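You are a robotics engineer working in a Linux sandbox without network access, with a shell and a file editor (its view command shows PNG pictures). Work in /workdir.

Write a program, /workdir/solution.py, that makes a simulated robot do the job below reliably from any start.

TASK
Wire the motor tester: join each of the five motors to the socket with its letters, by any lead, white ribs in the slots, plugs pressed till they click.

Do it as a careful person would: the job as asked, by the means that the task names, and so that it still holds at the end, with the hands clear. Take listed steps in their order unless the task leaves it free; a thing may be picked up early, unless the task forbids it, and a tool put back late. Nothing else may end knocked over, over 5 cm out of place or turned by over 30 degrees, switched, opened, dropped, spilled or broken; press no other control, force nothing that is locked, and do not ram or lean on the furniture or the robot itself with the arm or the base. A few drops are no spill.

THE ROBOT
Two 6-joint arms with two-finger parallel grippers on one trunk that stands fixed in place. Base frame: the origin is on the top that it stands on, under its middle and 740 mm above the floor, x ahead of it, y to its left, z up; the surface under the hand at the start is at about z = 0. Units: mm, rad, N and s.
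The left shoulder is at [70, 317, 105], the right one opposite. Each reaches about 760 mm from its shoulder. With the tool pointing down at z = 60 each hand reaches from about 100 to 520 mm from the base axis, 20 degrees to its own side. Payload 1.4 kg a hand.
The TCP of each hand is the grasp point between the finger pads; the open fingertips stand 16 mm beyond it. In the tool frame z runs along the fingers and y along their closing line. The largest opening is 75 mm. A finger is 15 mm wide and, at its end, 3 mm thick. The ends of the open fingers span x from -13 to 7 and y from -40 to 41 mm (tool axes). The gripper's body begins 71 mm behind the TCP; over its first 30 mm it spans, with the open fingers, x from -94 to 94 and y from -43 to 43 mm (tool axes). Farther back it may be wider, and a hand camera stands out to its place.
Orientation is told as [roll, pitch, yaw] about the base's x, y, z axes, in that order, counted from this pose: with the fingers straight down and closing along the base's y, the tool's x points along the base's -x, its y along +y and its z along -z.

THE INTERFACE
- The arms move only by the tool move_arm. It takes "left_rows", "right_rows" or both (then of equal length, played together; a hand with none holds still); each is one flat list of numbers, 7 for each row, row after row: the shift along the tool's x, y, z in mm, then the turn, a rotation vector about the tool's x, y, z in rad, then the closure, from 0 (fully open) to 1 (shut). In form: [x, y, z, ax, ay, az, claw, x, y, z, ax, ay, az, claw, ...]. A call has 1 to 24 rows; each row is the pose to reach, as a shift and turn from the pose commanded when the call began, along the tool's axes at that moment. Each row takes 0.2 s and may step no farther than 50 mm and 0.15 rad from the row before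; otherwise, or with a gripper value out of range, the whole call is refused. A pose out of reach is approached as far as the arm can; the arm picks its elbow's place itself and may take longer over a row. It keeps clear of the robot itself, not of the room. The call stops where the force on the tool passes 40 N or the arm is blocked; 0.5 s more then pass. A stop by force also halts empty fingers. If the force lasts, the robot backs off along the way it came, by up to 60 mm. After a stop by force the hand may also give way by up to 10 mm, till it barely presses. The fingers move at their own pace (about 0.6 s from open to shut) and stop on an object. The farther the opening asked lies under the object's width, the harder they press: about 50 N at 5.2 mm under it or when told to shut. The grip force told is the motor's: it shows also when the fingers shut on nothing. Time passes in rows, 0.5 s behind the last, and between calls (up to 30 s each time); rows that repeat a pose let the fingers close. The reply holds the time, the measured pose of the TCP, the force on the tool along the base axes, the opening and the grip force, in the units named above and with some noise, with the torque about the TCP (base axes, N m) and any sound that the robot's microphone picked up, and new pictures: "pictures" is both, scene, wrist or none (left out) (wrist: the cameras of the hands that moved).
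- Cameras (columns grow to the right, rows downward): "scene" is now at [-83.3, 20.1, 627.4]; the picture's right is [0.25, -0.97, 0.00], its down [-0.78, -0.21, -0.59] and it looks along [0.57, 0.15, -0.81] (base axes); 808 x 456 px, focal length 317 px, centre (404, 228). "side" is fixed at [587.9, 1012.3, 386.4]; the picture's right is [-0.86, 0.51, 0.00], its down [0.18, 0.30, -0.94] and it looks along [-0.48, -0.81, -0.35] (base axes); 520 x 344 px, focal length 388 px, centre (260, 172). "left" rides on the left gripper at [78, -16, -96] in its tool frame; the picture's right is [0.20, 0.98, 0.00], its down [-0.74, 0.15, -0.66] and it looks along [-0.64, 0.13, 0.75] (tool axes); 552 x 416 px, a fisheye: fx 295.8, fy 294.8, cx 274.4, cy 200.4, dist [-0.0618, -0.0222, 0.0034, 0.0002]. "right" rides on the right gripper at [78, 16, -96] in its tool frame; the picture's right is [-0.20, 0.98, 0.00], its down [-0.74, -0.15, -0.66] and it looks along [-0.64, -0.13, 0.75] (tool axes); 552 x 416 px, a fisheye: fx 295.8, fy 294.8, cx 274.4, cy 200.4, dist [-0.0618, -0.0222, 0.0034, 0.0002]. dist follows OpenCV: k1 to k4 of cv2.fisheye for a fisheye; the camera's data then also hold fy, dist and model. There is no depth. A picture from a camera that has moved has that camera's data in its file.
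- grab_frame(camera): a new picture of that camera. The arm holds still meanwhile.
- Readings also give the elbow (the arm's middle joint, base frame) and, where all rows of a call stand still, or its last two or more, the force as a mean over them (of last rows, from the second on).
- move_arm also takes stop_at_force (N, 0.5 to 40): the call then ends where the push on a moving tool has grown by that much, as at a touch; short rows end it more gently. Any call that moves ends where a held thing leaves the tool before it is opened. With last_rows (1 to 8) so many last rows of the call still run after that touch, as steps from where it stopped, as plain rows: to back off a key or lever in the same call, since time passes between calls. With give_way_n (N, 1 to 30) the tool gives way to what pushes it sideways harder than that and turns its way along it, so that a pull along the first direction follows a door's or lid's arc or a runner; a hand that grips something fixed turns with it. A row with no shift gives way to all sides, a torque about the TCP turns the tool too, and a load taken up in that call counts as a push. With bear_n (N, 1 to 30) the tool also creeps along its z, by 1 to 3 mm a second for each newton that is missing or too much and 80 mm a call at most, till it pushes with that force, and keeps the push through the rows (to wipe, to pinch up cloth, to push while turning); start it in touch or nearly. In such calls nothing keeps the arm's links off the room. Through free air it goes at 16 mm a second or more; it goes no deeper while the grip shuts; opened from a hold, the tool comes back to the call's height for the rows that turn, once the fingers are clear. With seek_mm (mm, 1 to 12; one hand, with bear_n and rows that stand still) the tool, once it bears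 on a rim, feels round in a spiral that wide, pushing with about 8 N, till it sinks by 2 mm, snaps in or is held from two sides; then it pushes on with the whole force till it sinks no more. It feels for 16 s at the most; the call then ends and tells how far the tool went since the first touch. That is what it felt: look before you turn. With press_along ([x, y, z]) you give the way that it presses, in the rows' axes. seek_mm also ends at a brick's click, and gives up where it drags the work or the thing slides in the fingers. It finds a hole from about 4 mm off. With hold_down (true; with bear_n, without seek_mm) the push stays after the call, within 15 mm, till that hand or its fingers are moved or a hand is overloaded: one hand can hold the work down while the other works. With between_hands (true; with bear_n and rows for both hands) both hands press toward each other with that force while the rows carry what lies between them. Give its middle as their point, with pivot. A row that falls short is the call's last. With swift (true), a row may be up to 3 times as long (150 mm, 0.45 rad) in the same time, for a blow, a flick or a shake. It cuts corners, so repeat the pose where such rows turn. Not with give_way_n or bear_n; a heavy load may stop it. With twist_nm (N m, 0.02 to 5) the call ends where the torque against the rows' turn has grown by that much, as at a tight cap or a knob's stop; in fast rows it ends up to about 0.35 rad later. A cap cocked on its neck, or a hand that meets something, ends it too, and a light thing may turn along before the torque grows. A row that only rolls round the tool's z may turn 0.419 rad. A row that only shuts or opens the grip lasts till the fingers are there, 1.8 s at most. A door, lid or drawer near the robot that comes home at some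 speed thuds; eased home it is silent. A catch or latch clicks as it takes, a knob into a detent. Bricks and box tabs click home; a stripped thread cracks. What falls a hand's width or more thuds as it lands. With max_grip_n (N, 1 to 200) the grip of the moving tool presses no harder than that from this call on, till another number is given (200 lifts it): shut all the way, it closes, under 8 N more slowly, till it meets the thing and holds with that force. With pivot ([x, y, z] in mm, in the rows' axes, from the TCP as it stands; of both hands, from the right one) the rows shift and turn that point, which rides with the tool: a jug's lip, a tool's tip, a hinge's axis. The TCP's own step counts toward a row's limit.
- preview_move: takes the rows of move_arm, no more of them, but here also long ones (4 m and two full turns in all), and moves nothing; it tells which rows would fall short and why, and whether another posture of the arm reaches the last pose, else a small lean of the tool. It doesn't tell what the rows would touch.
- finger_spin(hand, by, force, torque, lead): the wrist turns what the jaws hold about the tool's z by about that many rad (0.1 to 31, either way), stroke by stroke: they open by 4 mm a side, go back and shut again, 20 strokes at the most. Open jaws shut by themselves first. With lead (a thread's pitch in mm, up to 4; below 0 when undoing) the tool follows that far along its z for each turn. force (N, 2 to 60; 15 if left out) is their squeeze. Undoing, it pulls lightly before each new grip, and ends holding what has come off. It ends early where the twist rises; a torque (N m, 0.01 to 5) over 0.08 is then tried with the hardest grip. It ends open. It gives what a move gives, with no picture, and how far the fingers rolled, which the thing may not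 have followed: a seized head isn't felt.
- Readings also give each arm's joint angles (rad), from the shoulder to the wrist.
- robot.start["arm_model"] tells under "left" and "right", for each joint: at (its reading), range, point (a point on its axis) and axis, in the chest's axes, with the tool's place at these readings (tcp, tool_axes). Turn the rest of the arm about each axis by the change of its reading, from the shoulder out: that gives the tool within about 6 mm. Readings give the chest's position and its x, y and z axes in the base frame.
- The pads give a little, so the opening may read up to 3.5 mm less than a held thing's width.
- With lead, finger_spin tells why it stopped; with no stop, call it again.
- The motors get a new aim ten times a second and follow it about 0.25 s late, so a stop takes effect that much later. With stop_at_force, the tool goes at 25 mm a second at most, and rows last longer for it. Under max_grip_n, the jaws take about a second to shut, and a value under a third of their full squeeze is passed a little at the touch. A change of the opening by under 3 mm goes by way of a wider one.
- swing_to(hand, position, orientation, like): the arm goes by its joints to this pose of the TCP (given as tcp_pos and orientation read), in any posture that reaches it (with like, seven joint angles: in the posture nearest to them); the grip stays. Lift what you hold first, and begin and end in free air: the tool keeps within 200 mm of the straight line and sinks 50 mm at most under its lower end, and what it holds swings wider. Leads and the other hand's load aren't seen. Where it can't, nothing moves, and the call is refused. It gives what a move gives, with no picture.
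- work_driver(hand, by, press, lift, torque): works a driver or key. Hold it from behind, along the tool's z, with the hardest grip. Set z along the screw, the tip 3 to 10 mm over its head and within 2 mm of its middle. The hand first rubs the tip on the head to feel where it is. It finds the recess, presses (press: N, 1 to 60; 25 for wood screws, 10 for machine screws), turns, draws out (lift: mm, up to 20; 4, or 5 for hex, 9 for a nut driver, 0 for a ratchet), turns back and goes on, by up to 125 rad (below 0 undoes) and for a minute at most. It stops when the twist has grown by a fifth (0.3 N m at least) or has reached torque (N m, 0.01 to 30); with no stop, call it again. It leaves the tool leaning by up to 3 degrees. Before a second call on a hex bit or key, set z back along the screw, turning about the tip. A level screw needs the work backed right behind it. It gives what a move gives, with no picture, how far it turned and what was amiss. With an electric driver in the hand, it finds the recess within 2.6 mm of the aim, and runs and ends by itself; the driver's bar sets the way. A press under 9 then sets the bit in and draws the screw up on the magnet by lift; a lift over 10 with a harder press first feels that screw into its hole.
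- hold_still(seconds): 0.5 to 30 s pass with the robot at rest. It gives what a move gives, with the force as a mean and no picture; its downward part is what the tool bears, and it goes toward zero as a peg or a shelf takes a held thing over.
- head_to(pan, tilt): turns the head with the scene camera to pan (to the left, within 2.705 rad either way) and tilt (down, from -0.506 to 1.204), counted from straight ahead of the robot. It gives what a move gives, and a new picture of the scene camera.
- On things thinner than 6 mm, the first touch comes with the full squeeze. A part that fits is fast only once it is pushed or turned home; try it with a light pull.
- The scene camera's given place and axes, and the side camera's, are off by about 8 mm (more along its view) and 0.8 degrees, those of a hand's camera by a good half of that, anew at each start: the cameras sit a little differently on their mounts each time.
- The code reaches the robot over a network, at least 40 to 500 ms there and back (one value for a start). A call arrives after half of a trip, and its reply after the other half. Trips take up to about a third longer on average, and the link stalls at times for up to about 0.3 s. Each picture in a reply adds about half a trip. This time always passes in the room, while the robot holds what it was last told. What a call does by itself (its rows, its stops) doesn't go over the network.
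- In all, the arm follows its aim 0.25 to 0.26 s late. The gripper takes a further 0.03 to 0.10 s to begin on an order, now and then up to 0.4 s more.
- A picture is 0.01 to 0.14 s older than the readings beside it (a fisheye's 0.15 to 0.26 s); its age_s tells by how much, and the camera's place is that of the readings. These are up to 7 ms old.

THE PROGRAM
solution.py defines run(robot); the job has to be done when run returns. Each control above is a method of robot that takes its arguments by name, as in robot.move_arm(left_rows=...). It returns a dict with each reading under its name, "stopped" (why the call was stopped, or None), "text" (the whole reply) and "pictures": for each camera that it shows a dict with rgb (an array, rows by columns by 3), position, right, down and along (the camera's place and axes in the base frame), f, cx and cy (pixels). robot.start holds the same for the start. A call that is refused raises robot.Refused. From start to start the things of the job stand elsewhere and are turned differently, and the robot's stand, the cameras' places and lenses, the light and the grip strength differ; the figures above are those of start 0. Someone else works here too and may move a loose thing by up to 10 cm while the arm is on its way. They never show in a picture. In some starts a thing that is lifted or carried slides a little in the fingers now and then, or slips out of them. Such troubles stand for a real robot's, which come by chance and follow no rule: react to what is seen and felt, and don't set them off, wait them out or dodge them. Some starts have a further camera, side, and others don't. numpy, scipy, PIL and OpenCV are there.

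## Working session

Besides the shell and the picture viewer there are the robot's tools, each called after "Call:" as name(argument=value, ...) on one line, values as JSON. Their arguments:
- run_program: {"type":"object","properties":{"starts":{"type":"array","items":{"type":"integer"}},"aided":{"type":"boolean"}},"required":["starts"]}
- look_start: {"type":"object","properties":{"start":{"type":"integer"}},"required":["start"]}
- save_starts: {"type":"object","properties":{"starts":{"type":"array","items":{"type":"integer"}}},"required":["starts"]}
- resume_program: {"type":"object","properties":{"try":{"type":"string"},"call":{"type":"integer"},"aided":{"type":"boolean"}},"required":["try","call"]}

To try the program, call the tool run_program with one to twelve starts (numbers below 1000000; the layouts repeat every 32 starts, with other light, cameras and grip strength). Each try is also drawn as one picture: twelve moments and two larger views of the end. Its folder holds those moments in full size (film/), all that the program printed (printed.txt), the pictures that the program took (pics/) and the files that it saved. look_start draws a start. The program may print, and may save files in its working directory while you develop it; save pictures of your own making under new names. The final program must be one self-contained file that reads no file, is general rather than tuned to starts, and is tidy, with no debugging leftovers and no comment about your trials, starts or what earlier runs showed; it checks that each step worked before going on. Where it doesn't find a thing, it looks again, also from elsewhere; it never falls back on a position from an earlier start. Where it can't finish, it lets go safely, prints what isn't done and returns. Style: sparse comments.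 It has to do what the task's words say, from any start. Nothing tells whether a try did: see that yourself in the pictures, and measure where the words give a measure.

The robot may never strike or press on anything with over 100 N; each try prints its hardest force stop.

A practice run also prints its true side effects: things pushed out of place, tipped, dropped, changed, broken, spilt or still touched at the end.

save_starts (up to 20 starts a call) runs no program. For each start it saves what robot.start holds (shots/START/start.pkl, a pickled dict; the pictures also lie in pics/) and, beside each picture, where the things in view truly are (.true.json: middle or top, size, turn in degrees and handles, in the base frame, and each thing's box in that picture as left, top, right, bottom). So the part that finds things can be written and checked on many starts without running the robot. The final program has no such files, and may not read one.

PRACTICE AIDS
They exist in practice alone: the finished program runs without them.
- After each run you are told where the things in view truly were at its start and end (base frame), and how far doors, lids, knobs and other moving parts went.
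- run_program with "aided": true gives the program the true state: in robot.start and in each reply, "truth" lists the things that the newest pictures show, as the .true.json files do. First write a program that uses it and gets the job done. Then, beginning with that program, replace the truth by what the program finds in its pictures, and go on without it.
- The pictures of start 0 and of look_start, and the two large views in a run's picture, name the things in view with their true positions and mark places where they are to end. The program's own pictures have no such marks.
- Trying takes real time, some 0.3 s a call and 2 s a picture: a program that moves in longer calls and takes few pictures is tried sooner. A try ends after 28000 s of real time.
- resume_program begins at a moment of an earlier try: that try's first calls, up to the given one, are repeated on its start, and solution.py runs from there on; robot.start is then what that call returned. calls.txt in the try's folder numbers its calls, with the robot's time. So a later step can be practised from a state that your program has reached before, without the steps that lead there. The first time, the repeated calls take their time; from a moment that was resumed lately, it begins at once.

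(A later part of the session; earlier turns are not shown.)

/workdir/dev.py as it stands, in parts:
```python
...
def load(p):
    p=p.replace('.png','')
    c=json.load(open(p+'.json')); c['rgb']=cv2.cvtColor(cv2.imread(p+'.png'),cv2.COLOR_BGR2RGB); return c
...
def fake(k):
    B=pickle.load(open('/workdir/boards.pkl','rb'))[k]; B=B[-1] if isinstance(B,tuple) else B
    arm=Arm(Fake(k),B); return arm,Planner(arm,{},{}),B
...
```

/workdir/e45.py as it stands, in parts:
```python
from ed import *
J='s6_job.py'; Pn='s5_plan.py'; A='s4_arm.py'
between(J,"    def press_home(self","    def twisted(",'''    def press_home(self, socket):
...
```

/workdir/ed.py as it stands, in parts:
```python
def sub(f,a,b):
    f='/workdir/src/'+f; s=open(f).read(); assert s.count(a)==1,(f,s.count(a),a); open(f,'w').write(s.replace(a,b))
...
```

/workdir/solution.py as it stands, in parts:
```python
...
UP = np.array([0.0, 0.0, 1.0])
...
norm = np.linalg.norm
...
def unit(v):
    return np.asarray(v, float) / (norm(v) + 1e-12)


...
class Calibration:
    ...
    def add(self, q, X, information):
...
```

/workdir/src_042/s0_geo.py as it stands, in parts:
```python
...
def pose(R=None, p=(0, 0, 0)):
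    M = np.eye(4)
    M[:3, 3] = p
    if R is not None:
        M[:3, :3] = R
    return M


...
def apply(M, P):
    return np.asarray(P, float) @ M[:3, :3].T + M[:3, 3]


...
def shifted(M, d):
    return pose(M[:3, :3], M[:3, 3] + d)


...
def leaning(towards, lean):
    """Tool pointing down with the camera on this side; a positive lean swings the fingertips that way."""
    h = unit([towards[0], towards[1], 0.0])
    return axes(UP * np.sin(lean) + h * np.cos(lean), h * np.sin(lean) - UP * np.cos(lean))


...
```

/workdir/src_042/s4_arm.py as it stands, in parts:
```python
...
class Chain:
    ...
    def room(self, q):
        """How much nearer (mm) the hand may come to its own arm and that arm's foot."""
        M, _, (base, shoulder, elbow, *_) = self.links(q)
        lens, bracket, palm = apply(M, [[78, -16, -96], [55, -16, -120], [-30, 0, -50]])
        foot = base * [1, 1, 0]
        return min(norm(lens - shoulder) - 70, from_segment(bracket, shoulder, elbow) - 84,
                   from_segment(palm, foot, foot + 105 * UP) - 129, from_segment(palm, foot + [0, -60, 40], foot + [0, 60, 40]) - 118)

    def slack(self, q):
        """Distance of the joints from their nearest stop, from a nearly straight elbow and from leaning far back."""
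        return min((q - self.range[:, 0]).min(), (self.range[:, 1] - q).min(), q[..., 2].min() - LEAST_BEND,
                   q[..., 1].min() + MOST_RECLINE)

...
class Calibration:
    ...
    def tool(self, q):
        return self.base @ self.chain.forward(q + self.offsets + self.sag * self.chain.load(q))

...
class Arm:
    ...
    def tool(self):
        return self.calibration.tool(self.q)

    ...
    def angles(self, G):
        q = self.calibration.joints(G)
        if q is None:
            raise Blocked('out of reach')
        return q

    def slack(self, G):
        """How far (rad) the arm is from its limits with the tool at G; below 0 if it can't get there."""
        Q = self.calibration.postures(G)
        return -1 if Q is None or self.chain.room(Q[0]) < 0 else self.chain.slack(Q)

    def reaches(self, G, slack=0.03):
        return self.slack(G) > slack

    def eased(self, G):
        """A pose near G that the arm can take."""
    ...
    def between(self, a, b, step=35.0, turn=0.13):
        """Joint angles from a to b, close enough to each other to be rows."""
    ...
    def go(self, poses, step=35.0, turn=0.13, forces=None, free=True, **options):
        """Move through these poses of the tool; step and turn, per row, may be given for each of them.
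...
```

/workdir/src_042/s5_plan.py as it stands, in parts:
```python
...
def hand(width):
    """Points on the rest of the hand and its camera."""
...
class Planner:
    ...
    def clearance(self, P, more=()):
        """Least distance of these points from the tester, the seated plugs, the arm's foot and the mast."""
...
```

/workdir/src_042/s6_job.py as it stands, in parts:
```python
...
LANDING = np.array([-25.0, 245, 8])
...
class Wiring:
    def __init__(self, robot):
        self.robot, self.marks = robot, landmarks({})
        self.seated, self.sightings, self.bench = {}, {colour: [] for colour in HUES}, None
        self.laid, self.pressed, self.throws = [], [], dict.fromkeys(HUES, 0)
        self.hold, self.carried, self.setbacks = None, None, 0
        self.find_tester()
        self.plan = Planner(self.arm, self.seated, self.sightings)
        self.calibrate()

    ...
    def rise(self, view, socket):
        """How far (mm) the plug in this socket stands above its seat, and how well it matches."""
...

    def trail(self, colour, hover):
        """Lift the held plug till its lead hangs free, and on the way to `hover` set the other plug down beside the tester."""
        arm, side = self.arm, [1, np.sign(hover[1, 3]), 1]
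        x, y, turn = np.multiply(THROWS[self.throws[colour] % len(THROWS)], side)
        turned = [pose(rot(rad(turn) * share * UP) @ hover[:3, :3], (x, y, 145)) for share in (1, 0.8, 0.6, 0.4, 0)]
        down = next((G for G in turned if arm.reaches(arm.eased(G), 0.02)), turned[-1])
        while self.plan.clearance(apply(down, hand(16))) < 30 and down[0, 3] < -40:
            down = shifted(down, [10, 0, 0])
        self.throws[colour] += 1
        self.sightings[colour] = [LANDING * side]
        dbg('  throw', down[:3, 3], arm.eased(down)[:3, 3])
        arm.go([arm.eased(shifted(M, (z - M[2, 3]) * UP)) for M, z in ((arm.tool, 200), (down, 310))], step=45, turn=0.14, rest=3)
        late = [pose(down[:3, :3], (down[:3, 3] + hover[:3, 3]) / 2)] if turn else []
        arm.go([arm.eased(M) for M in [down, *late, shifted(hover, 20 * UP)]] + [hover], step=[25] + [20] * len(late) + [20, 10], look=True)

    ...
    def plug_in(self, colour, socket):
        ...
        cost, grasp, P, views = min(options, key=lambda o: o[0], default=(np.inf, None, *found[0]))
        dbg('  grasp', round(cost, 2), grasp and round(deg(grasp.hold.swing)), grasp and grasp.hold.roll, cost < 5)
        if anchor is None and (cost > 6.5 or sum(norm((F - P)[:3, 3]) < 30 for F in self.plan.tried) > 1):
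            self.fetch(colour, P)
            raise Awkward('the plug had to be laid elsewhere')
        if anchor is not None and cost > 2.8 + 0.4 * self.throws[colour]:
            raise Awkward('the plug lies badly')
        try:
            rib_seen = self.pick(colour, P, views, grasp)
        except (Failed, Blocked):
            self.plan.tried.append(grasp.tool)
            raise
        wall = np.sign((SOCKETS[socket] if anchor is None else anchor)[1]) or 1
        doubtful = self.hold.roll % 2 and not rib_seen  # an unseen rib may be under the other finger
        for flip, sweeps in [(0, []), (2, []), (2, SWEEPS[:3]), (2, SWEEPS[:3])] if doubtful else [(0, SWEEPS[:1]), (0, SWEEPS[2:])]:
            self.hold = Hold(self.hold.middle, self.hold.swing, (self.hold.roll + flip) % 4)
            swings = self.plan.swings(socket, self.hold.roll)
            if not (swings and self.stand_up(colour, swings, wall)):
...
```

View /workdir/v/a.png

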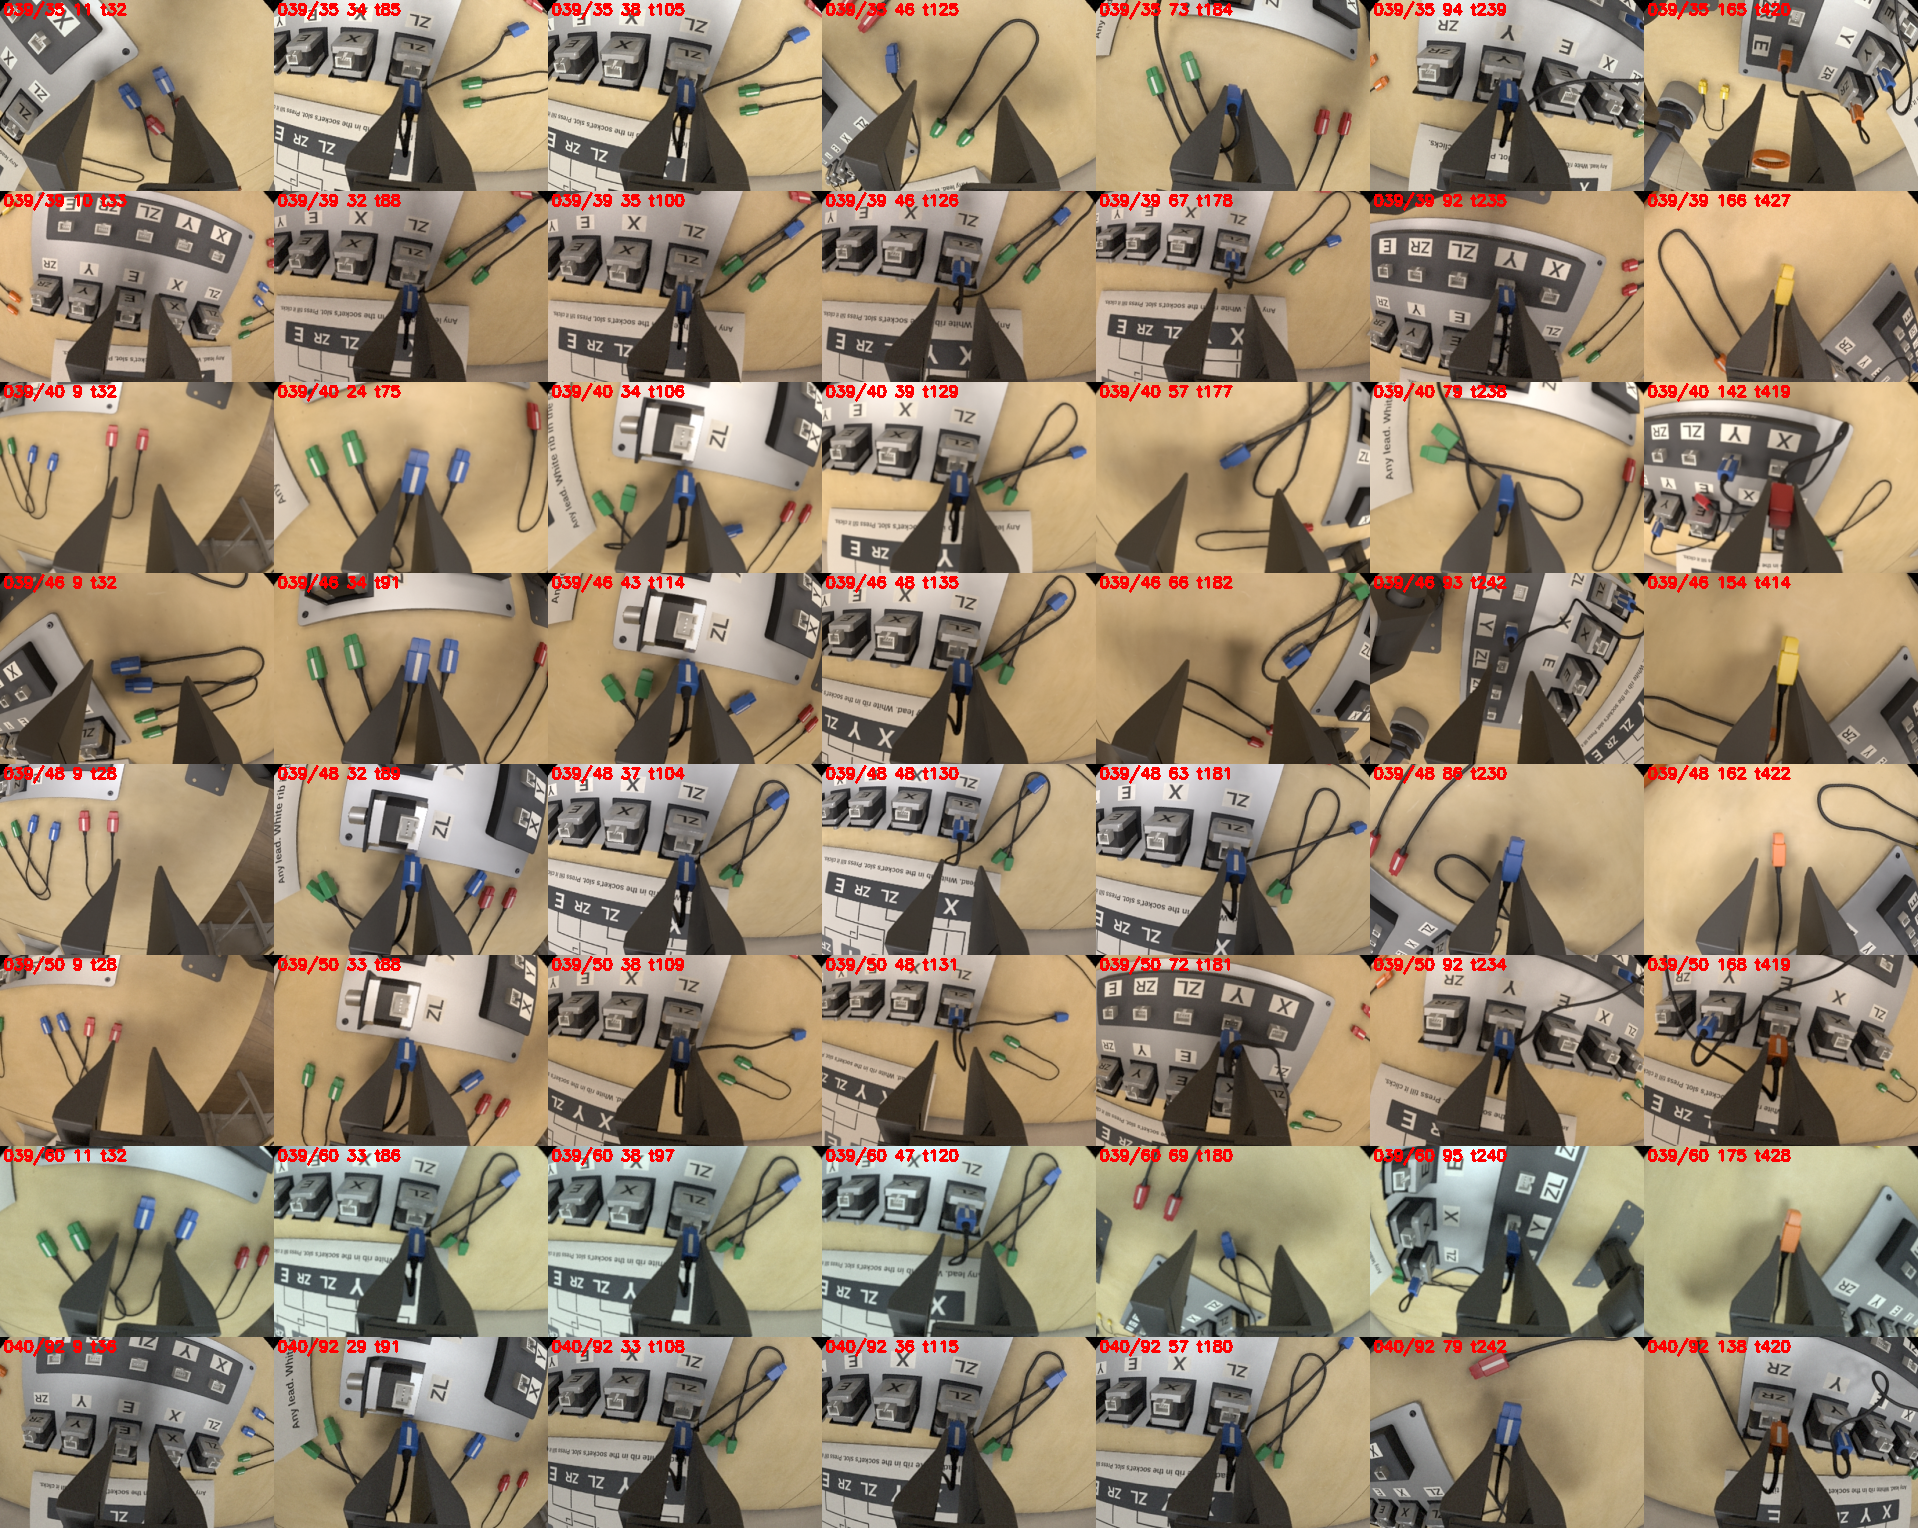

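```bash
cd /workdir && python3 - <<'E'
import json,glob,pickle,numpy as np
from solution import *
def seg(A,B): return norm(A[:,None]-B,axis=-1).min()
for s in range(32):
    P={};M={}
    for f in glob.glob(f'shots/{s}/**/*.true.json',recursive=True):
        for t in json.load(open(f))['things']:
            n=t['name']
            if 'lead plug' in n: P.setdefault(n.split()[0],set()).add(tuple(t['centre']))
            elif 'plugged' in n: M[n.split('-')[0]]=t
    S={}
    for c in P:
        a=np.array(list(P[c]))
        if len(a)==2:
            n=unit(np.cross(UP,a[0]-a[1])); n*=np.sign(n[1]*(a[0,1]-270))
            S[c]=np.linspace(a.mean(0),a.mean(0)+170*n,10)
    out=[(round(seg(S[a],S[b])),a[0],b[0]) for a in S for b in S if a<b]
    print(s,len(S),sorted(out)[:3],[c for c in M if M[c]['centre'][2]>3.3])
E
sed -n 1,60p dev.py; cat b.sh; sed -n 1,50p src/dbg.py
```

```text
0 5 [(93, 'b', 'g'), (93, 'b', 'r'), (199, 'g', 'r')] []
1 5 [(8, 'b', 'r'), (93, 'g', 'r'), (100, 'b', 'g')] []
2 5 [(47, 'b', 'r'), (120, 'o', 'y'), (166, 'b', 'g')] []
3 5 [(5, 'b', 'r'), (121, 'b', 'g'), (144, 'g', 'r')] ['blue']
4 5 [(91, 'b', 'r'), (130, 'b', 'g'), (141, 'o', 'y')] []
5 5 [(98, 'b', 'r'), (135, 'o', 'y'), (144, 'b', 'g')] []
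6 5 [(75, 'o', 'y'), (88, 'b', 'r'), (145, 'b', 'g')] []
7 5 [(44, 'b', 'g'), (92, 'b', 'r'), (92, 'o', 'y')] ['blue', 'green']
8 5 [(40, 'b', 'g'), (141, 'b', 'r'), (193, 'o', 'y')] ['blue', 'green']
9 5 [(70, 'b', 'r'), (122, 'b', 'g'), (232, 'g', 'r')] []
10 5 [(96, 'o', 'y'), (100, 'b', 'g'), (110, 'b', 'r')] []
11 5 [(76, 'b', 'r'), (89, 'b', 'g'), (182, 'g', 'r')] []
12 5 [(76, 'o', 'y'), (94, 'b', 'r'), (121, 'b', 'g')] []
13 5 [(48, 'b', 'g'), (65, 'b', 'r'), (115, 'g', 'r')] []
14 5 [(67, 'b', 'r'), (93, 'b', 'g'), (190, 'g', 'r')] ['blue', 'green']
15 5 [(83, 'b', 'g'), (105, 'o', 'y'), (127, 'b', 'r')] []
16 5 [(8, 'b', 'g'), (74, 'o', 'y'), (96, 'b', 'r')] ['blue', 'green']
17 5 [(84, 'b', 'r'), (110, 'b', 'g'), (210, 'g', 'r')] []
18 5 [(24, 'b', 'r'), (161, 'b', 'g'), (183, 'o', 'y')] ['blue']
19 5 [(62, 'b', 'r'), (79, 'b', 'g'), (172, 'o', 'y')] []
20 5 [(32, 'b', 'g'), (50, 'o', 'y'), (105, 'b', 'r')] ['blue']
21 5 [(84, 'b', 'r'), (97, 'o', 'y'), (231, 'b', 'g')] []
22 5 [(130, 'o', 'y'), (194, 'b', 'g'), (196, 'b', 'r')] []
23 5 [(133, 'o', 'y'), (153, 'b', 'r'), (156, 'b', 'g')] []
24 5 [(132, 'b', 'g'), (143, 'b', 'r'), (204, 'o', 'y')] []
25 5 [(51, 'b', 'g'), (92, 'b', 'r'), (157, 'g', 'r')] []
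26 5 [(31, 'b', 'r'), (47, 'o', 'y'), (119, 'b', 'g')] ['red', 'yellow']
27 5 [(73, 'b', 'g'), (79, 'b', 'r'), (153, 'g', 'r')] []
28 5 [(42, 'b', 'g'), (44, 'o', 'y'), (143, 'b', 'r')] ['blue', 'green']
29 5 [(86, 'b', 'r'), (106, 'b', 'g'), (212, 'o', 'y')] []
30 5 [(54, 'b', 'r'), (108, 'b', 'g'), (179, 'o', 'y')] []
31 5 [(20, 'b', 'r'), (142, 'b', 'g'), (171, 'g', 'r')] ['blue']
import glob,json,pickle,sys,time
for f in sorted(glob.glob('/workdir/src/s[0-9]*.py'))+['/workdir/src/dbg.py']: exec(compile(open(f).read(),f,'exec'))
def load(p):
    p=p.replace('.png','')
    c=json.load(open(p+'.json')); c['rgb']=cv2.cvtColor(cv2.imread(p+'.png'),cv2.COLOR_BGR2RGB); return c
def mosaic(ims,n,out='/workdir/v/a.png'):
    h=max(i.shape[0] for i in ims); w=max(i.shape[1] for i in ims); M=np.zeros(((len(ims)+n-1)//n*h,n*w,3),np.uint8)
    for k,i in enumerate(ims):
        if i.ndim==2: i=cv2.cvtColor(i,cv2.COLOR_GRAY2BGR)
        M[k//n*h:k//n*h+i.shape[0],k%n*w:k%n*w+i.shape[1]]=i
    cv2.imwrite(out,M)
def draw(v,P,r=45,s=4,text='',parts=None):
    m=v.pixels(P[:3,3]).round().astype(int); im=cv2.copyMakeBorder(v.cam['rgb'][...,::-1],r,r,r,r,0); m=np.clip(m,0,np.array(v.cam['rgb'].shape[1::-1])-1)
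    t=cv2.resize(im[m[1]:m[1]+2*r,m[0]:m[0]+2*r],None,fx=s,fy=s,interpolation=cv2.INTER_CUBIC); X=v.X@P
    for V in parts or PLUG+[RELIEF]+[RIB]*int(-X[:3,0]@X[:3,3]>0):
        h=hull(v.cam,apply(X,V)); cv2.polylines(t,[np.int32(((h[1]-m+r+.5)*s-.5)*16)],True,(0,255,255),1,cv2.LINE_AA,4)
    cv2.putText(t,text,(3,14),0,.5,(255,255,255),1); return t
def dbg(*a): print(*a)
class Fake:
    class Refused(Exception): pass
    def __init__(s,k): s.start=pickle.load(open(f'/workdir/shots/{k}/start.pkl','rb'))
    def swing_to(s,**a): return s.start
def fake(k):
    B=pickle.load(open('/workdir/boards.pkl','rb'))[k]; B=B[-1] if isinstance(B,tuple) else B
    arm=Arm(Fake(k),B); return arm,Planner(arm,{},{}),B
def true_plugs(k,B):
    out={}
    for f in glob.glob(f'/workdir/shots/{k}/pics/*.true.json'):
        for t in json.load(open(f))['things']:
            if t['name'].endswith('lead plug'):
                y=rad(t['yaw']); out[(t['name'].split()[0],tuple(t['centre']))]=inv(B)@pose(axes(UP,[np.sin(y),-np.cos(y),0]),np.array(t['centre'])+[0,0,.3])
    return out
def mkview(d,C=None):
    cam=dict(d['cam'],rgb=cv2.imdecode(d['png'],1)); return View(cam,d['C'] if C is None else C,d['bench'],d['hidden'])
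def perr(P,T):
    c,yaw,tilt=min(T,key=lambda t:norm(t[0]-P[:3,3])); w=-P[:3,1]; y=rad(yaw)
    return P[:3,3]-c, deg(np.arccos(-P[2,2]))-tilt, deg(np.arcsin(np.clip(w@[-np.sin(y),np.cos(y),0],-1,1))), w@[np.cos(y),np.sin(y),0]
def records(run,start):
    out=[]; f=open(f'/workdir/runs/{run}_start{start}/views.pkl','rb')
    while True:
        try: out.append(pickle.load(f))
        except EOFError: break
    pics=sorted(glob.glob(f'/workdir/runs/{run}_start{start}/pics/*_left.json')); pos=np.array([json.load(open(p))['position'] for p in pics])
    B=pickle.load(open('/workdir/boards.pkl','rb'))[start%32]; B=B[-1] if isinstance(B,tuple) else B
    O=np.r_[np.round((B[:2,3]-[297,270])/50)*50+[297,270],0]
    for d in out:
        k=np.argmin(norm(pos-d['cam']['position'],axis=1)); d['pic']=pics[k][:-5]+'.png'
        tj=pics[k][:-5]+'.true.json'
        d['O']=O
    return out
def rview(d,C=None):
    cam=dict(d['cam'],rgb=cv2.cvtColor(cv2.imread(d['pic']),cv2.COLOR_BGR2RGB)); return View(cam,d['C'] if C is None else C,d['bench'],d['hidden'])
#!/bin/bash
# dev build: parts + debug helpers + stdin
cd /workdir; cat src/s[0-9]*.py src/dbg.py - > solution.py
import pickle as _pickle, time as _time
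np.set_printoptions(suppress=True,precision=1,linewidth=250)
_log=[]; _snaps=[]; _n=[0]; CAP=1e9
class TimeUp(BaseException): pass
def dbg(*a):
    open('log.txt','a').write(' '.join(str(x) for x in a)+'\n')
def deg(x): return np.degrees(x)
def ncall(): return _n[0]
_read=Arm.read
def _read2(self,reply):
    _read(self,reply); _n[0]+=reply is not self.robot.start
    if reply.get('heard'): dbg('  HEARD',reply['heard'],'call',_n[0])
    if reply['clock']>CAP and self.width>40: raise TimeUp()
Arm.read=_read2
def truths(job,col):
    B=inv(pose(None,np.r_[np.round((job.arm.calibration.board[:2,3]-[297,270])/50)*50+[297,270],0]))
    return [(apply(B,t['centre']),t['yaw'],t['tilt']) for t in job.arm.reply.get('truth',[]) if t['name']==col+' lead plug']
def truth(job,col):
    return ' '.join(f"<{c.round()} y{y:.0f} t{t}>" for c,y,t in truths(job,col))
def true_hold(job,col):
    T=[apply(inv(job.arm.tool),t[0]) for t in truths(job,col)]
    return 'T'+str(min(T,key=norm).round()) if T else ''
def draw(v,P,r=45,s=3,text='',parts=None):
    m=v.pixels(P[:3,3]).round().astype(int); im=cv2.copyMakeBorder(np.ascontiguousarray(v.cam['rgb'][...,::-1]),r,r,r,r,0); m=np.clip(m,0,np.array(v.cam['rgb'].shape[1::-1])-1)
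    t=cv2.resize(im[m[1]:m[1]+2*r,m[0]:m[0]+2*r],None,fx=s,fy=s,interpolation=cv2.INTER_CUBIC); X=v.X@P; t=(255*(t/255.)**.75).astype(np.uint8)
    for V in parts or PLUG+[RELIEF]+[RIB]*int(-X[:3,0]@X[:3,3]>0):
        h=hull(v.cam,apply(X,V)); cv2.polylines(t,[np.int32(((h[1]-m+r+.5)*s-.5)*16)],True,(0,255,255),1,cv2.LINE_AA,4)
    cv2.putText(t,text,(3,14),0,.45,(255,255,255),1); return t
def snap(v,P,text,job,col):
    n=len(_snaps); _snaps.append(n); cv2.imwrite(f'snap{n:03d}.jpg',draw(v,P,s=2,text=f'{n} {text}')); dbg('      snap',n)
    d=dict(n=n,text=text,cam={k:x for k,x in v.cam.items() if k!='rgb'},call=_n[0],C=v.C,bench=v.bench,hidden=v.hidden,P=P,colour=col,truth=truths(job,col),
           tool=job.arm.tool,seen=getattr(job,'seen_tool',None),width=job.arm.width,seated=dict(job.seated),mount=job.arm.calibration.mount,clock=job.arm.reply['clock'])
    _pickle.dump(d,open('views.pkl','ab'))
def finish(job):
    print('seated',len(job.seated),'t',job.arm.reply['clock']); dbg('END seated',len(job.seated),'t',job.arm.reply['clock'])
    job.robot.grab_frame(camera='scene')
    try: job.robot.grab_frame(camera='side')
    except Exception: pass
```

```bash
cd /workdir && cat > e46.py <<'E'
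from ed import *
sub('s6_job.py',"""        self.hold, self.carried, self.setbacks = None, None, 0
""","""        self.hold, self.carried, self.crossing, self.setbacks = None, None, None, 0
""")
sub('s6_job.py',"""    def trail(self, colour, hover):
""","""    def loop_of(self, colour, P):
        """Where the lead of the plug at P bends back, if it has not been moved yet and another may lie across it; else None."""
        own = np.array(self.sightings[colour][:2] or [P[:3, 3]])
        near = any(norm(own - o, axis=1).min() < 100 for c, places in self.sightings.items() if c != colour for o in places)
        p = own.mean(0) - 110 * P[:3, 2]
        return np.array([np.clip(p[0], -90, 50), p[1], 0]) if near and abs(p[1]) > 260 and not self.throws[colour] else None

    def hoist(self, p):
        \"\"\"Tool poses that draw the held plug's lead straight up, and wholly out of any that lies across it at p.\"\"\"
        R = leaning(np.cross(UP, p - self.arm.foot) * np.sign(p[1]), 0)
        return [pose(R, p + height * UP) for height in (220, 330, 460)]

    def trail(self, colour, hover):
""".replace('\\"','"')) if False else None
E
python3 - <<'E'
from dev import *
np.set_printoptions(suppress=True,precision=2,linewidth=200)
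for k in (7,14,16,28,0):
    arm,plan,B=fake(k)
    print(k,'foot',arm.foot)
    for p in [(-90,380),(0,365),(50,400),(0,-365),(-85,258)]:
        p=np.array([*p,0.]); R=leaning(np.cross(UP,p-arm.foot)*np.sign(p[1]),0); s=''
        for z in (220,330,400,460):
            G=arm.eased(pose(R,p+z*UP)); s+=f'  {G[:3,3].round()} lean {np.degrees(np.arccos(-G[2,2])):.0f} sl {arm.slack(G):.2f}'
        print(s)
E
```

```text
7 foot [-189.54   -7.81    0.  ]
  [-91. 374. 220.] lean 14 sl 0.05  [-96. 355. 330.] lean 34 sl 0.10  [-81. 417. 400.] lean 55 sl 0.30  [-70. 457. 460.] lean 69 sl 0.09
  [ -5. 354. 220.] lean 16 sl 0.08  [-19. 328. 330.] lean 33 sl 0.05  [  8. 381. 400.] lean 55 sl 0.32  [ 27. 418. 460.] lean 69 sl 0.11
  [ 38. 379. 220.] lean 18 sl 0.06  [ 26. 359. 330.] lean 37 sl 0.13  [ 34. 372. 400.] lean 55 sl 0.29  [ 55. 409. 460.] lean 69 sl 0.07
  [  -6. -354.  220.] lean 14 sl 0.06  [ -12. -342.  330.] lean 35 sl 0.11  [  13. -390.  400.] lean 55 sl 0.34  [  33. -427.  460.] lean 69 sl 0.14
  [-85. 258. 220.] lean 11 sl 0.04  [-58. 327. 330.] lean 33 sl 0.08  [-31. 396. 400.] lean 55 sl 0.33  [-15. 437. 460.] lean 60 sl -1.00
14 foot [-189.34   78.28    0.  ]
  [-90. 380. 220.] lean 11 sl 0.05  [-79. 412. 330.] lean 33 sl 0.07  [-53. 492. 400.] lean 55 sl 0.32  [-40. 532. 460.] lean 69 sl 0.12
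  [  0. 365. 220.] lean 11 sl 0.04  [  8. 377. 330.] lean 33 sl 0.07  [ 48. 438. 400.] lean 55 sl 0.34  [ 77. 482. 460.] lean 69 sl 0.07
  [ 46. 395. 220.] lean 14 sl 0.05  [ 34. 379. 330.] lean 34 sl 0.10  [ 73. 430. 400.] lean 55 sl 0.30  [ 86. 448. 460.] lean 69 sl 0.23
  [  -9. -343.  220.] lean 19 sl 0.07  [ -19. -321.  330.] lean 37 sl 0.11  [ -16. -326.  400.] lean 55 sl 0.30  [  -0. -365.  460.] lean 69 sl 0.08
  [-85. 258. 220.] lean 15 sl 0.04  [-85. 258. 330.] lean 39 sl 0.04  [ 36. 466. 400.] lean 46 sl -1.00  [ 36. 466. 460.] lean 46 sl -1.00
16 foot [-257.44   44.28    0.  ]
  [-90. 380. 220.] lean 13 sl 0.04  [-97. 366. 330.] lean 33 sl 0.08  [-64. 432. 400.] lean 55 sl 0.33  [-45. 469. 460.] lean 69 sl 0.13
  [ -8. 356. 220.] lean 15 sl 0.07  [-23. 337. 330.] lean 34 sl 0.10  [ 18. 387. 400.] lean 55 sl 0.30  [ 31. 404. 460.] lean 69 sl 0.23
  [ 34. 382. 220.] lean 18 sl 0.06  [ 19. 364. 330.] lean 37 sl 0.14  [ 29. 376. 400.] lean 55 sl 0.30  [ 57. 408. 460.] lean 69 sl 0.10
  [ -13. -345.  220.] lean 20 sl 0.07  [ -26. -324.  330.] lean 37 sl 0.11  [ -28. -321.  400.] lean 55 sl 0.34  [   0. -365.  460.] lean 69 sl 0.07
  [-85. 258. 220.] lean 11 sl 0.04  [-32. 323. 330.] lean 33 sl 0.08  [ 14. 381. 400.] lean 55 sl 0.33  [ 36. 407. 460.] lean 60 sl -1.00
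28 foot [-237.54   80.09    0.  ]
  [-90. 380. 220.] lean 11 sl 0.04  [-79. 402. 330.] lean 33 sl 0.07  [-47. 468. 400.] lean 55 sl 0.34  [-28. 506. 460.] lean 69 sl 0.14
  [  0. 365. 220.] lean 13 sl 0.04  [-10. 353. 330.] lean 33 sl 0.07  [ 44. 417. 400.] lean 55 sl 0.30  [ 58. 434. 460.] lean 69 sl 0.23
  [ 42. 391. 220.] lean 18 sl 0.11  [ 22. 369. 330.] lean 33 sl 0.06  [ 55. 406. 400.] lean 55 sl 0.31  [ 83. 437. 460.] lean 69 sl 0.10
  [ -14. -339.  220.] lean 23 sl 0.15  [ -25. -317.  330.] lean 41 sl 0.27  [ -34. -301.  400.] lean 55 sl 0.33  [ -14. -339.  460.] lean 69 sl 0.14
  [-85. 258. 220.] lean 13 sl 0.04  [-89. 253. 330.] lean 37 sl 0.04  [ 44. 408. 400.] lean 55 sl 0.34  [ 61. 428. 460.] lean 50 sl -1.00
0 foot [-246.49   23.81    0.  ]
  [-92. 375. 220.] lean 13 sl 0.04  [-104.  347.  330.] lean 33 sl 0.07  [-71. 424. 400.] lean 55 sl 0.31  [-54. 462. 460.] lean 69 sl 0.11
  [ -7. 355. 220.] lean 16 sl 0.08  [-25. 331. 330.] lean 33 sl 0.06  [ 11. 380. 400.] lean 55 sl 0.30  [ 23. 397. 460.] lean 69 sl 0.23
  [ 35. 381. 220.] lean 19 sl 0.06  [ 20. 362. 330.] lean 37 sl 0.12  [ 24. 367. 400.] lean 55 sl 0.31  [ 50. 400. 460.] lean 69 sl 0.11
  [ -13. -345.  220.] lean 18 sl 0.09  [ -26. -324.  330.] lean 37 sl 0.15  [ -12. -346.  400.] lean 55 sl 0.31  [  11. -382.  460.] lean 69 sl 0.10
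  [-85. 258. 220.] lean 11 sl 0.04  [-43. 319. 330.] lean 33 sl 0.07  [ -1. 380. 400.] lean 55 sl 0.34  [ 24. 416. 460.] lean 60 sl -1.00
```

```bash
cd /workdir && cat > e46.py <<'E'
from ed import *
sub('s6_job.py',"""        self.hold, self.carried, self.setbacks = None, None, 0
""","""        self.hold, self.carried, self.crossing, self.setbacks = None, None, None, 0
""")
sub('s6_job.py',"""    def trail(self, colour, hover):
""",'''    def likely_crossing(self, colour, P, side):
        """Where the lead of the plug at P bends back, if it lies on this side and so near another that they may cross."""
        own = np.array(self.sightings[colour][:2] or [P[:3, 3]])
        near = any(norm(own - o, axis=1).min() < 100 for c, places in self.sightings.items() if c != colour for o in places)
        x, y, _ = own.mean(0) - 110 * P[:3, 2]
        return np.array([np.clip(x, -90, 40), y, 0]) if near and y * side > 260 else None

    def hoist(self, p):
        """Draw the held plug's lead straight up over p, till it is out of any that lies across it there."""
        arm = self.arm
        R = leaning(np.cross(UP, p - arm.foot) * np.sign(p[1]), 0)
        arm.go([arm.eased(pose(R, p + height * UP)) for height in (200, 330, 400, 460)], step=[45, 30, 20, 20], turn=0.12, rest=4)
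        dbg('  hoist', p, arm.tool[:3, 3]); self.robot.grab_frame(camera='scene')  # dbg

    def trail(self, colour, hover):
''')
sub('s6_job.py',"""        self.throws[colour] += 1
        self.sightings[colour] = [LANDING * side]
""","""        rise = [arm.eased(shifted(M, (z - M[2, 3]) * UP)) for M, z in ((arm.tool, 200), (down, 310))]
        if self.crossing is not None and not self.throws[colour]:
            arm.go([arm.eased(shifted(arm.tool, 60 * UP))], step=45)
            self.hoist(self.crossing)
            arm.go(rise[1:], step=20, turn=0.1, rest=6)
        else:
            arm.go(rise, step=45, turn=0.14, rest=3)
        self.throws[colour] += 1
        self.sightings[colour] = [LANDING * side]
""")
sub('s6_job.py',"""        arm.go([arm.eased(shifted(M, (z - M[2, 3]) * UP)) for M, z in ((arm.tool, 200), (down, 310))], step=45, turn=0.14, rest=3)
        late""","""        late""")
sub('s6_job.py',"""        try:
            rib_seen =""","""        self.crossing = self.likely_crossing(colour, P, side)
        try:
            rib_seen =""")
E
python3 e46.py; grep -n -A26 "def trail" src/s6_job.py; grep -n -B6 -A6 "likely_crossing(colour" src/s6_job.py
```

```text
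409:    def trail(self, colour, hover):
410-        """Lift the held plug till its lead hangs free, and on the way to `hover` set the other plug down beside the tester."""
411-        arm, side = self.arm, [1, np.sign(hover[1, 3]), 1]
412-        x, y, turn = np.multiply(THROWS[self.throws[colour] % len(THROWS)], side)
413-        turned = [pose(rot(rad(turn) * share * UP) @ hover[:3, :3], (x, y, 145)) for share in (1, 0.8, 0.6, 0.4, 0)]
414-        down = next((G for G in turned if arm.reaches(arm.eased(G), 0.02)), turned[-1])
415-        while self.plan.clearance(apply(down, hand(16))) < 30 and down[0, 3] < -40:
416-            down = shifted(down, [10, 0, 0])
417-        rise = [arm.eased(shifted(M, (z - M[2, 3]) * UP)) for M, z in ((arm.tool, 200), (down, 310))]
418-        if self.crossing is not None and not self.throws[colour]:
419-            arm.go([arm.eased(shifted(arm.tool, 60 * UP))], step=45)
420-            self.hoist(self.crossing)
421-            arm.go(rise[1:], step=20, turn=0.1, rest=6)
422-        else:
423-            arm.go(rise, step=45, turn=0.14, rest=3)
424-        self.throws[colour] += 1
425-        self.sightings[colour] = [LANDING * side]
426-        dbg('  throw', down[:3, 3], arm.eased(down)[:3, 3])
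427-        late = [pose(down[:3, :3], (down[:3, 3] + hover[:3, 3]) / 2)] if turn else []
428-        arm.go([arm.eased(M) for M in [down, *late, shifted(hover, 20 * UP)]] + [hover], step=[25] + [20] * len(late) + [20, 10], look=True)
429-
430-    def press(self, poses, forces):
431-        """Push the held plug through these poses; whether it clicked."""
432-        arm, clicks = self.arm, self.arm.clicks
433-        try:
434-            arm.go(poses, step=4, forces=np.outer(forces, -UP), rest=1)
435-            if arm.clicks == clicks:
604-        dbg('  grasp', round(cost, 2), grasp and round(deg(grasp.hold.swing)), grasp and grasp.hold.roll, cost < 5)
605-        if anchor is None and (cost > 6.5 or sum(norm((F - P)[:3, 3]) < 30 for F in self.plan.tried) > 1):
606-            self.fetch(colour, P)
607-            raise Awkward('the plug had to be laid elsewhere')
608-        if anchor is not None and cost > 2.8 + 0.4 * self.throws[colour]:
609-            raise Awkward('the plug lies badly')
610:        self.crossing = self.likely_crossing(colour, P, side)
611-        try:
612-            rib_seen = self.pick(colour, P, views, grasp)
613-        except (Failed, Blocked):
614-            self.plan.tried.append(grasp.tool)
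615-            raise
616-        wall = np.sign((SOCKETS[socket] if anchor is None else anchor)[1]) or 1
```

```bash
cd /workdir && python3 - <<'E'
from dev import *
np.set_printoptions(suppress=True,precision=2,linewidth=200)
for k in (7,14,28):
    arm,plan,B=fake(k)
    for p in [(-90,380),(40,400),(0,-365),(-60,265)]:
        p=np.array([*p,0.]); s=np.sign(p[1]); R=leaning(np.cross(UP,p-arm.foot)*s,0)
        start=arm.eased(pose(leaning([0,-s],0.2),(43,s*250,120)))
        Gs=[start]+[arm.eased(pose(R,p+z*UP)) for z in (200,330,400,460)]+[arm.eased(pose(leaning([-1,0],0),(-85,258*s,310)))]
        Q=[arm.angles(G) for G in Gs]
        path=[q for a,b in zip(Q,Q[1:]) for q in arm.between(a,b,25,0.12)]
        print(k,p,'rows',len(path),'dq',np.abs(np.diff(Q,axis=0)).max(1),'slack',[round(arm.slack(G),2) for G in Gs],'room',round(min(arm.chain.room(q) for q in path)), 'clear',round(min(plan.clearance(apply(arm.calibration.tool(q),hand(16))) for q in path)),'maxx',round(max(apply(arm.calibration.tool(q),hand(16))[:,0].max() for q in path)))
E
echo "CAP=250" | ./b.sh; python3 -c "import solution"
```

```text
7 [-90. 380.   0.] rows 39 dq [2.07 0.25 0.31 0.21 0.5 ] slack [np.float64(0.05), np.float64(0.06), np.float64(0.1), np.float64(0.3), np.float64(0.09), np.float64(0.06)] room 86 clear 121 maxx 85
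7 [ 40. 400.   0.] rows 40 dq [2.08 0.28 0.27 0.2  0.51] slack [np.float64(0.05), np.float64(0.07), np.float64(0.14), np.float64(0.32), np.float64(0.11), np.float64(0.06)] room 87 clear 119 maxx 124
7 [   0. -365.    0.] rows 41 dq [2.09 0.25 0.3  0.19 0.51] slack [np.float64(0.05), np.float64(0.06), np.float64(0.11), np.float64(0.34), np.float64(0.14), np.float64(0.07)] room 85 clear 44 maxx 105
Traceback (most recent call last):
  File "<stdin>", line 9, in <module>
  File "/workdir/src/s4_arm.py", line 175, in angles
    raise Blocked('out of reach')
dev.Blocked: out of reach
```

```bash
cd /workdir && python3 - <<'E'
from ed import *
sub('s6_job.py',"return np.array([np.clip(x, -90, 40), y, 0]) if near","return np.array([np.clip(x, -90, 30), max(y * side, 340) * side, 0]) if near")
sub('s6_job.py',"""        arm.go([arm.eased(pose(R, p + height * UP)) for height in (200, 330, 400, 460)], step=[45, 30, 20, 20], turn=0.12, rest=4)
""","""        poses = [arm.eased(pose(R, p + height * UP)) for height in (200, 330, 400, 430, 460)]
        arm.go([arm.eased(shifted(arm.tool, 60 * UP))] + [G for G in poses if arm.reaches(G, 0.02)], step=30, turn=0.12, rest=4)
""")
sub('s6_job.py',"""            arm.go([arm.eased(shifted(arm.tool, 60 * UP))], step=45)
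""","")
E
python3 - <<'E'
from dev import *
np.set_printoptions(suppress=True,precision=2,linewidth=200)
for k in (7,14,28):
    arm,plan,B=fake(k)
    for p in [(-90,340),(30,420),(-90,-340),(0,340),(30,-420)]:
        p=np.array([*p,0.]); s=np.sign(p[1]); R=leaning(np.cross(UP,p-arm.foot)*s,0)
        start=arm.eased(pose(leaning([0,-s],0.2),(43,s*250,120)))
        Gs=[arm.eased(pose(R,p+z*UP)) for z in (200,330,400,430,460)]
        Gs=[start]+[G for G in Gs if arm.reaches(G,.02)]+[arm.eased(pose(leaning([-1,0],0),(-85,258*s,310)))]
        Q=[arm.angles(G) for G in Gs]
        path=[q for a,b in zip(Q,Q[1:]) for q in arm.between(a,b,25,0.12)]
        print(k,p,'rows',len(path),'dq',np.abs(np.diff(Q,axis=0)).max(1),'top',Gs[-2][:3,3].round(),'room',round(min(arm.chain.room(q) for q in path)), 'clear',round(min(plan.clearance(apply(arm.calibration.tool(q),hand(16))) for q in path)),'maxx',round(max(apply(arm.calibration.tool(q),hand(16))[:,0].max() for q in path)))
E
echo "CAP=215" | ./b.sh; python3 -c "import solution"
```

```text
7 [-90. 340.   0.] rows 40 dq [2.06 0.2  0.34 0.18 0.25 0.5 ] top [-57. 455. 460.] room 85 clear 120 maxx 85
7 [ 30. 420.   0.] rows 40 dq [2.08 0.19 0.29 0.18 0.11 0.54] top [ 21. 402. 460.] room 91 clear 119 maxx 112
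7 [ -90. -340.    0.] rows 40 dq [2.07 0.27 0.33 0.26 0.2  0.5 ] top [ -53. -465.  460.] room 84 clear 27 maxx 85
7 [  0. 340.   0.] rows 42 dq [2.07 0.3  0.34 0.26 0.2  0.51] top [ 38. 410. 460.] room 85 clear 118 maxx 105
7 [  30. -420.    0.] rows 40 dq [2.1  0.29 0.27 0.26 0.2  0.5 ] top [  35. -429.  460.] room 86 clear 44 maxx 115
14 [-90. 340.   0.] rows 43 dq [2.15 0.51 0.34 0.18 0.7 ] top [-28. 505. 430.] room 76 clear 120 maxx 86
14 [ 30. 420.   0.] rows 47 dq [2.2  0.25 0.3  0.26 0.2  0.74] top [ 68. 479. 460.] room 87 clear 121 maxx 129
14 [ -90. -340.    0.] rows 39 dq [1.98 0.24 0.35 0.18 0.25 0.5 ] top [ -78. -389.  460.] room 89 clear 19 maxx 78
14 [  0. 340.   0.] rows 48 dq [2.17 0.35 0.33 0.18 0.26 0.8 ] top [ 94. 470. 460.] room 80 clear 118 maxx 150
14 [  30. -420.    0.] rows 40 dq [2.01 0.23 0.2  0.25 0.18 0.51] top [   2. -356.  460.] room 95 clear 19 maxx 105
28 [-90. 340.   0.] rows 43 dq [2.26 0.43 0.34 0.27 0.81] top [-10. 481. 430.] room 80 clear 120 maxx 87
28 [ 30. 420.   0.] rows 47 dq [2.3  0.24 0.34 0.18 0.26 0.83] top [ 61. 459. 460.] room 88 clear 120 maxx 114
28 [ -90. -340.    0.] rows 40 dq [2.06 0.23 0.34 0.17 0.19 0.5 ] top [ -80. -368.  460.] room 92 clear 52 maxx 71
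28 [  0. 340.   0.] rows 48 dq [2.28 0.24 0.34 0.18 0.26 0.83] top [ 88. 436. 460.] room 84 clear 118 maxx 134
28 [  30. -420.    0.] rows 41 dq [2.08 0.3  0.21 0.05 0.06 0.5 ] top [ -12. -341.  460.] room 101 clear 52 maxx 95
```

```bash
cd /workdir && echo "CAP=150" | ./b.sh; python3 -c "import solution"
```

```text
(no output)
```

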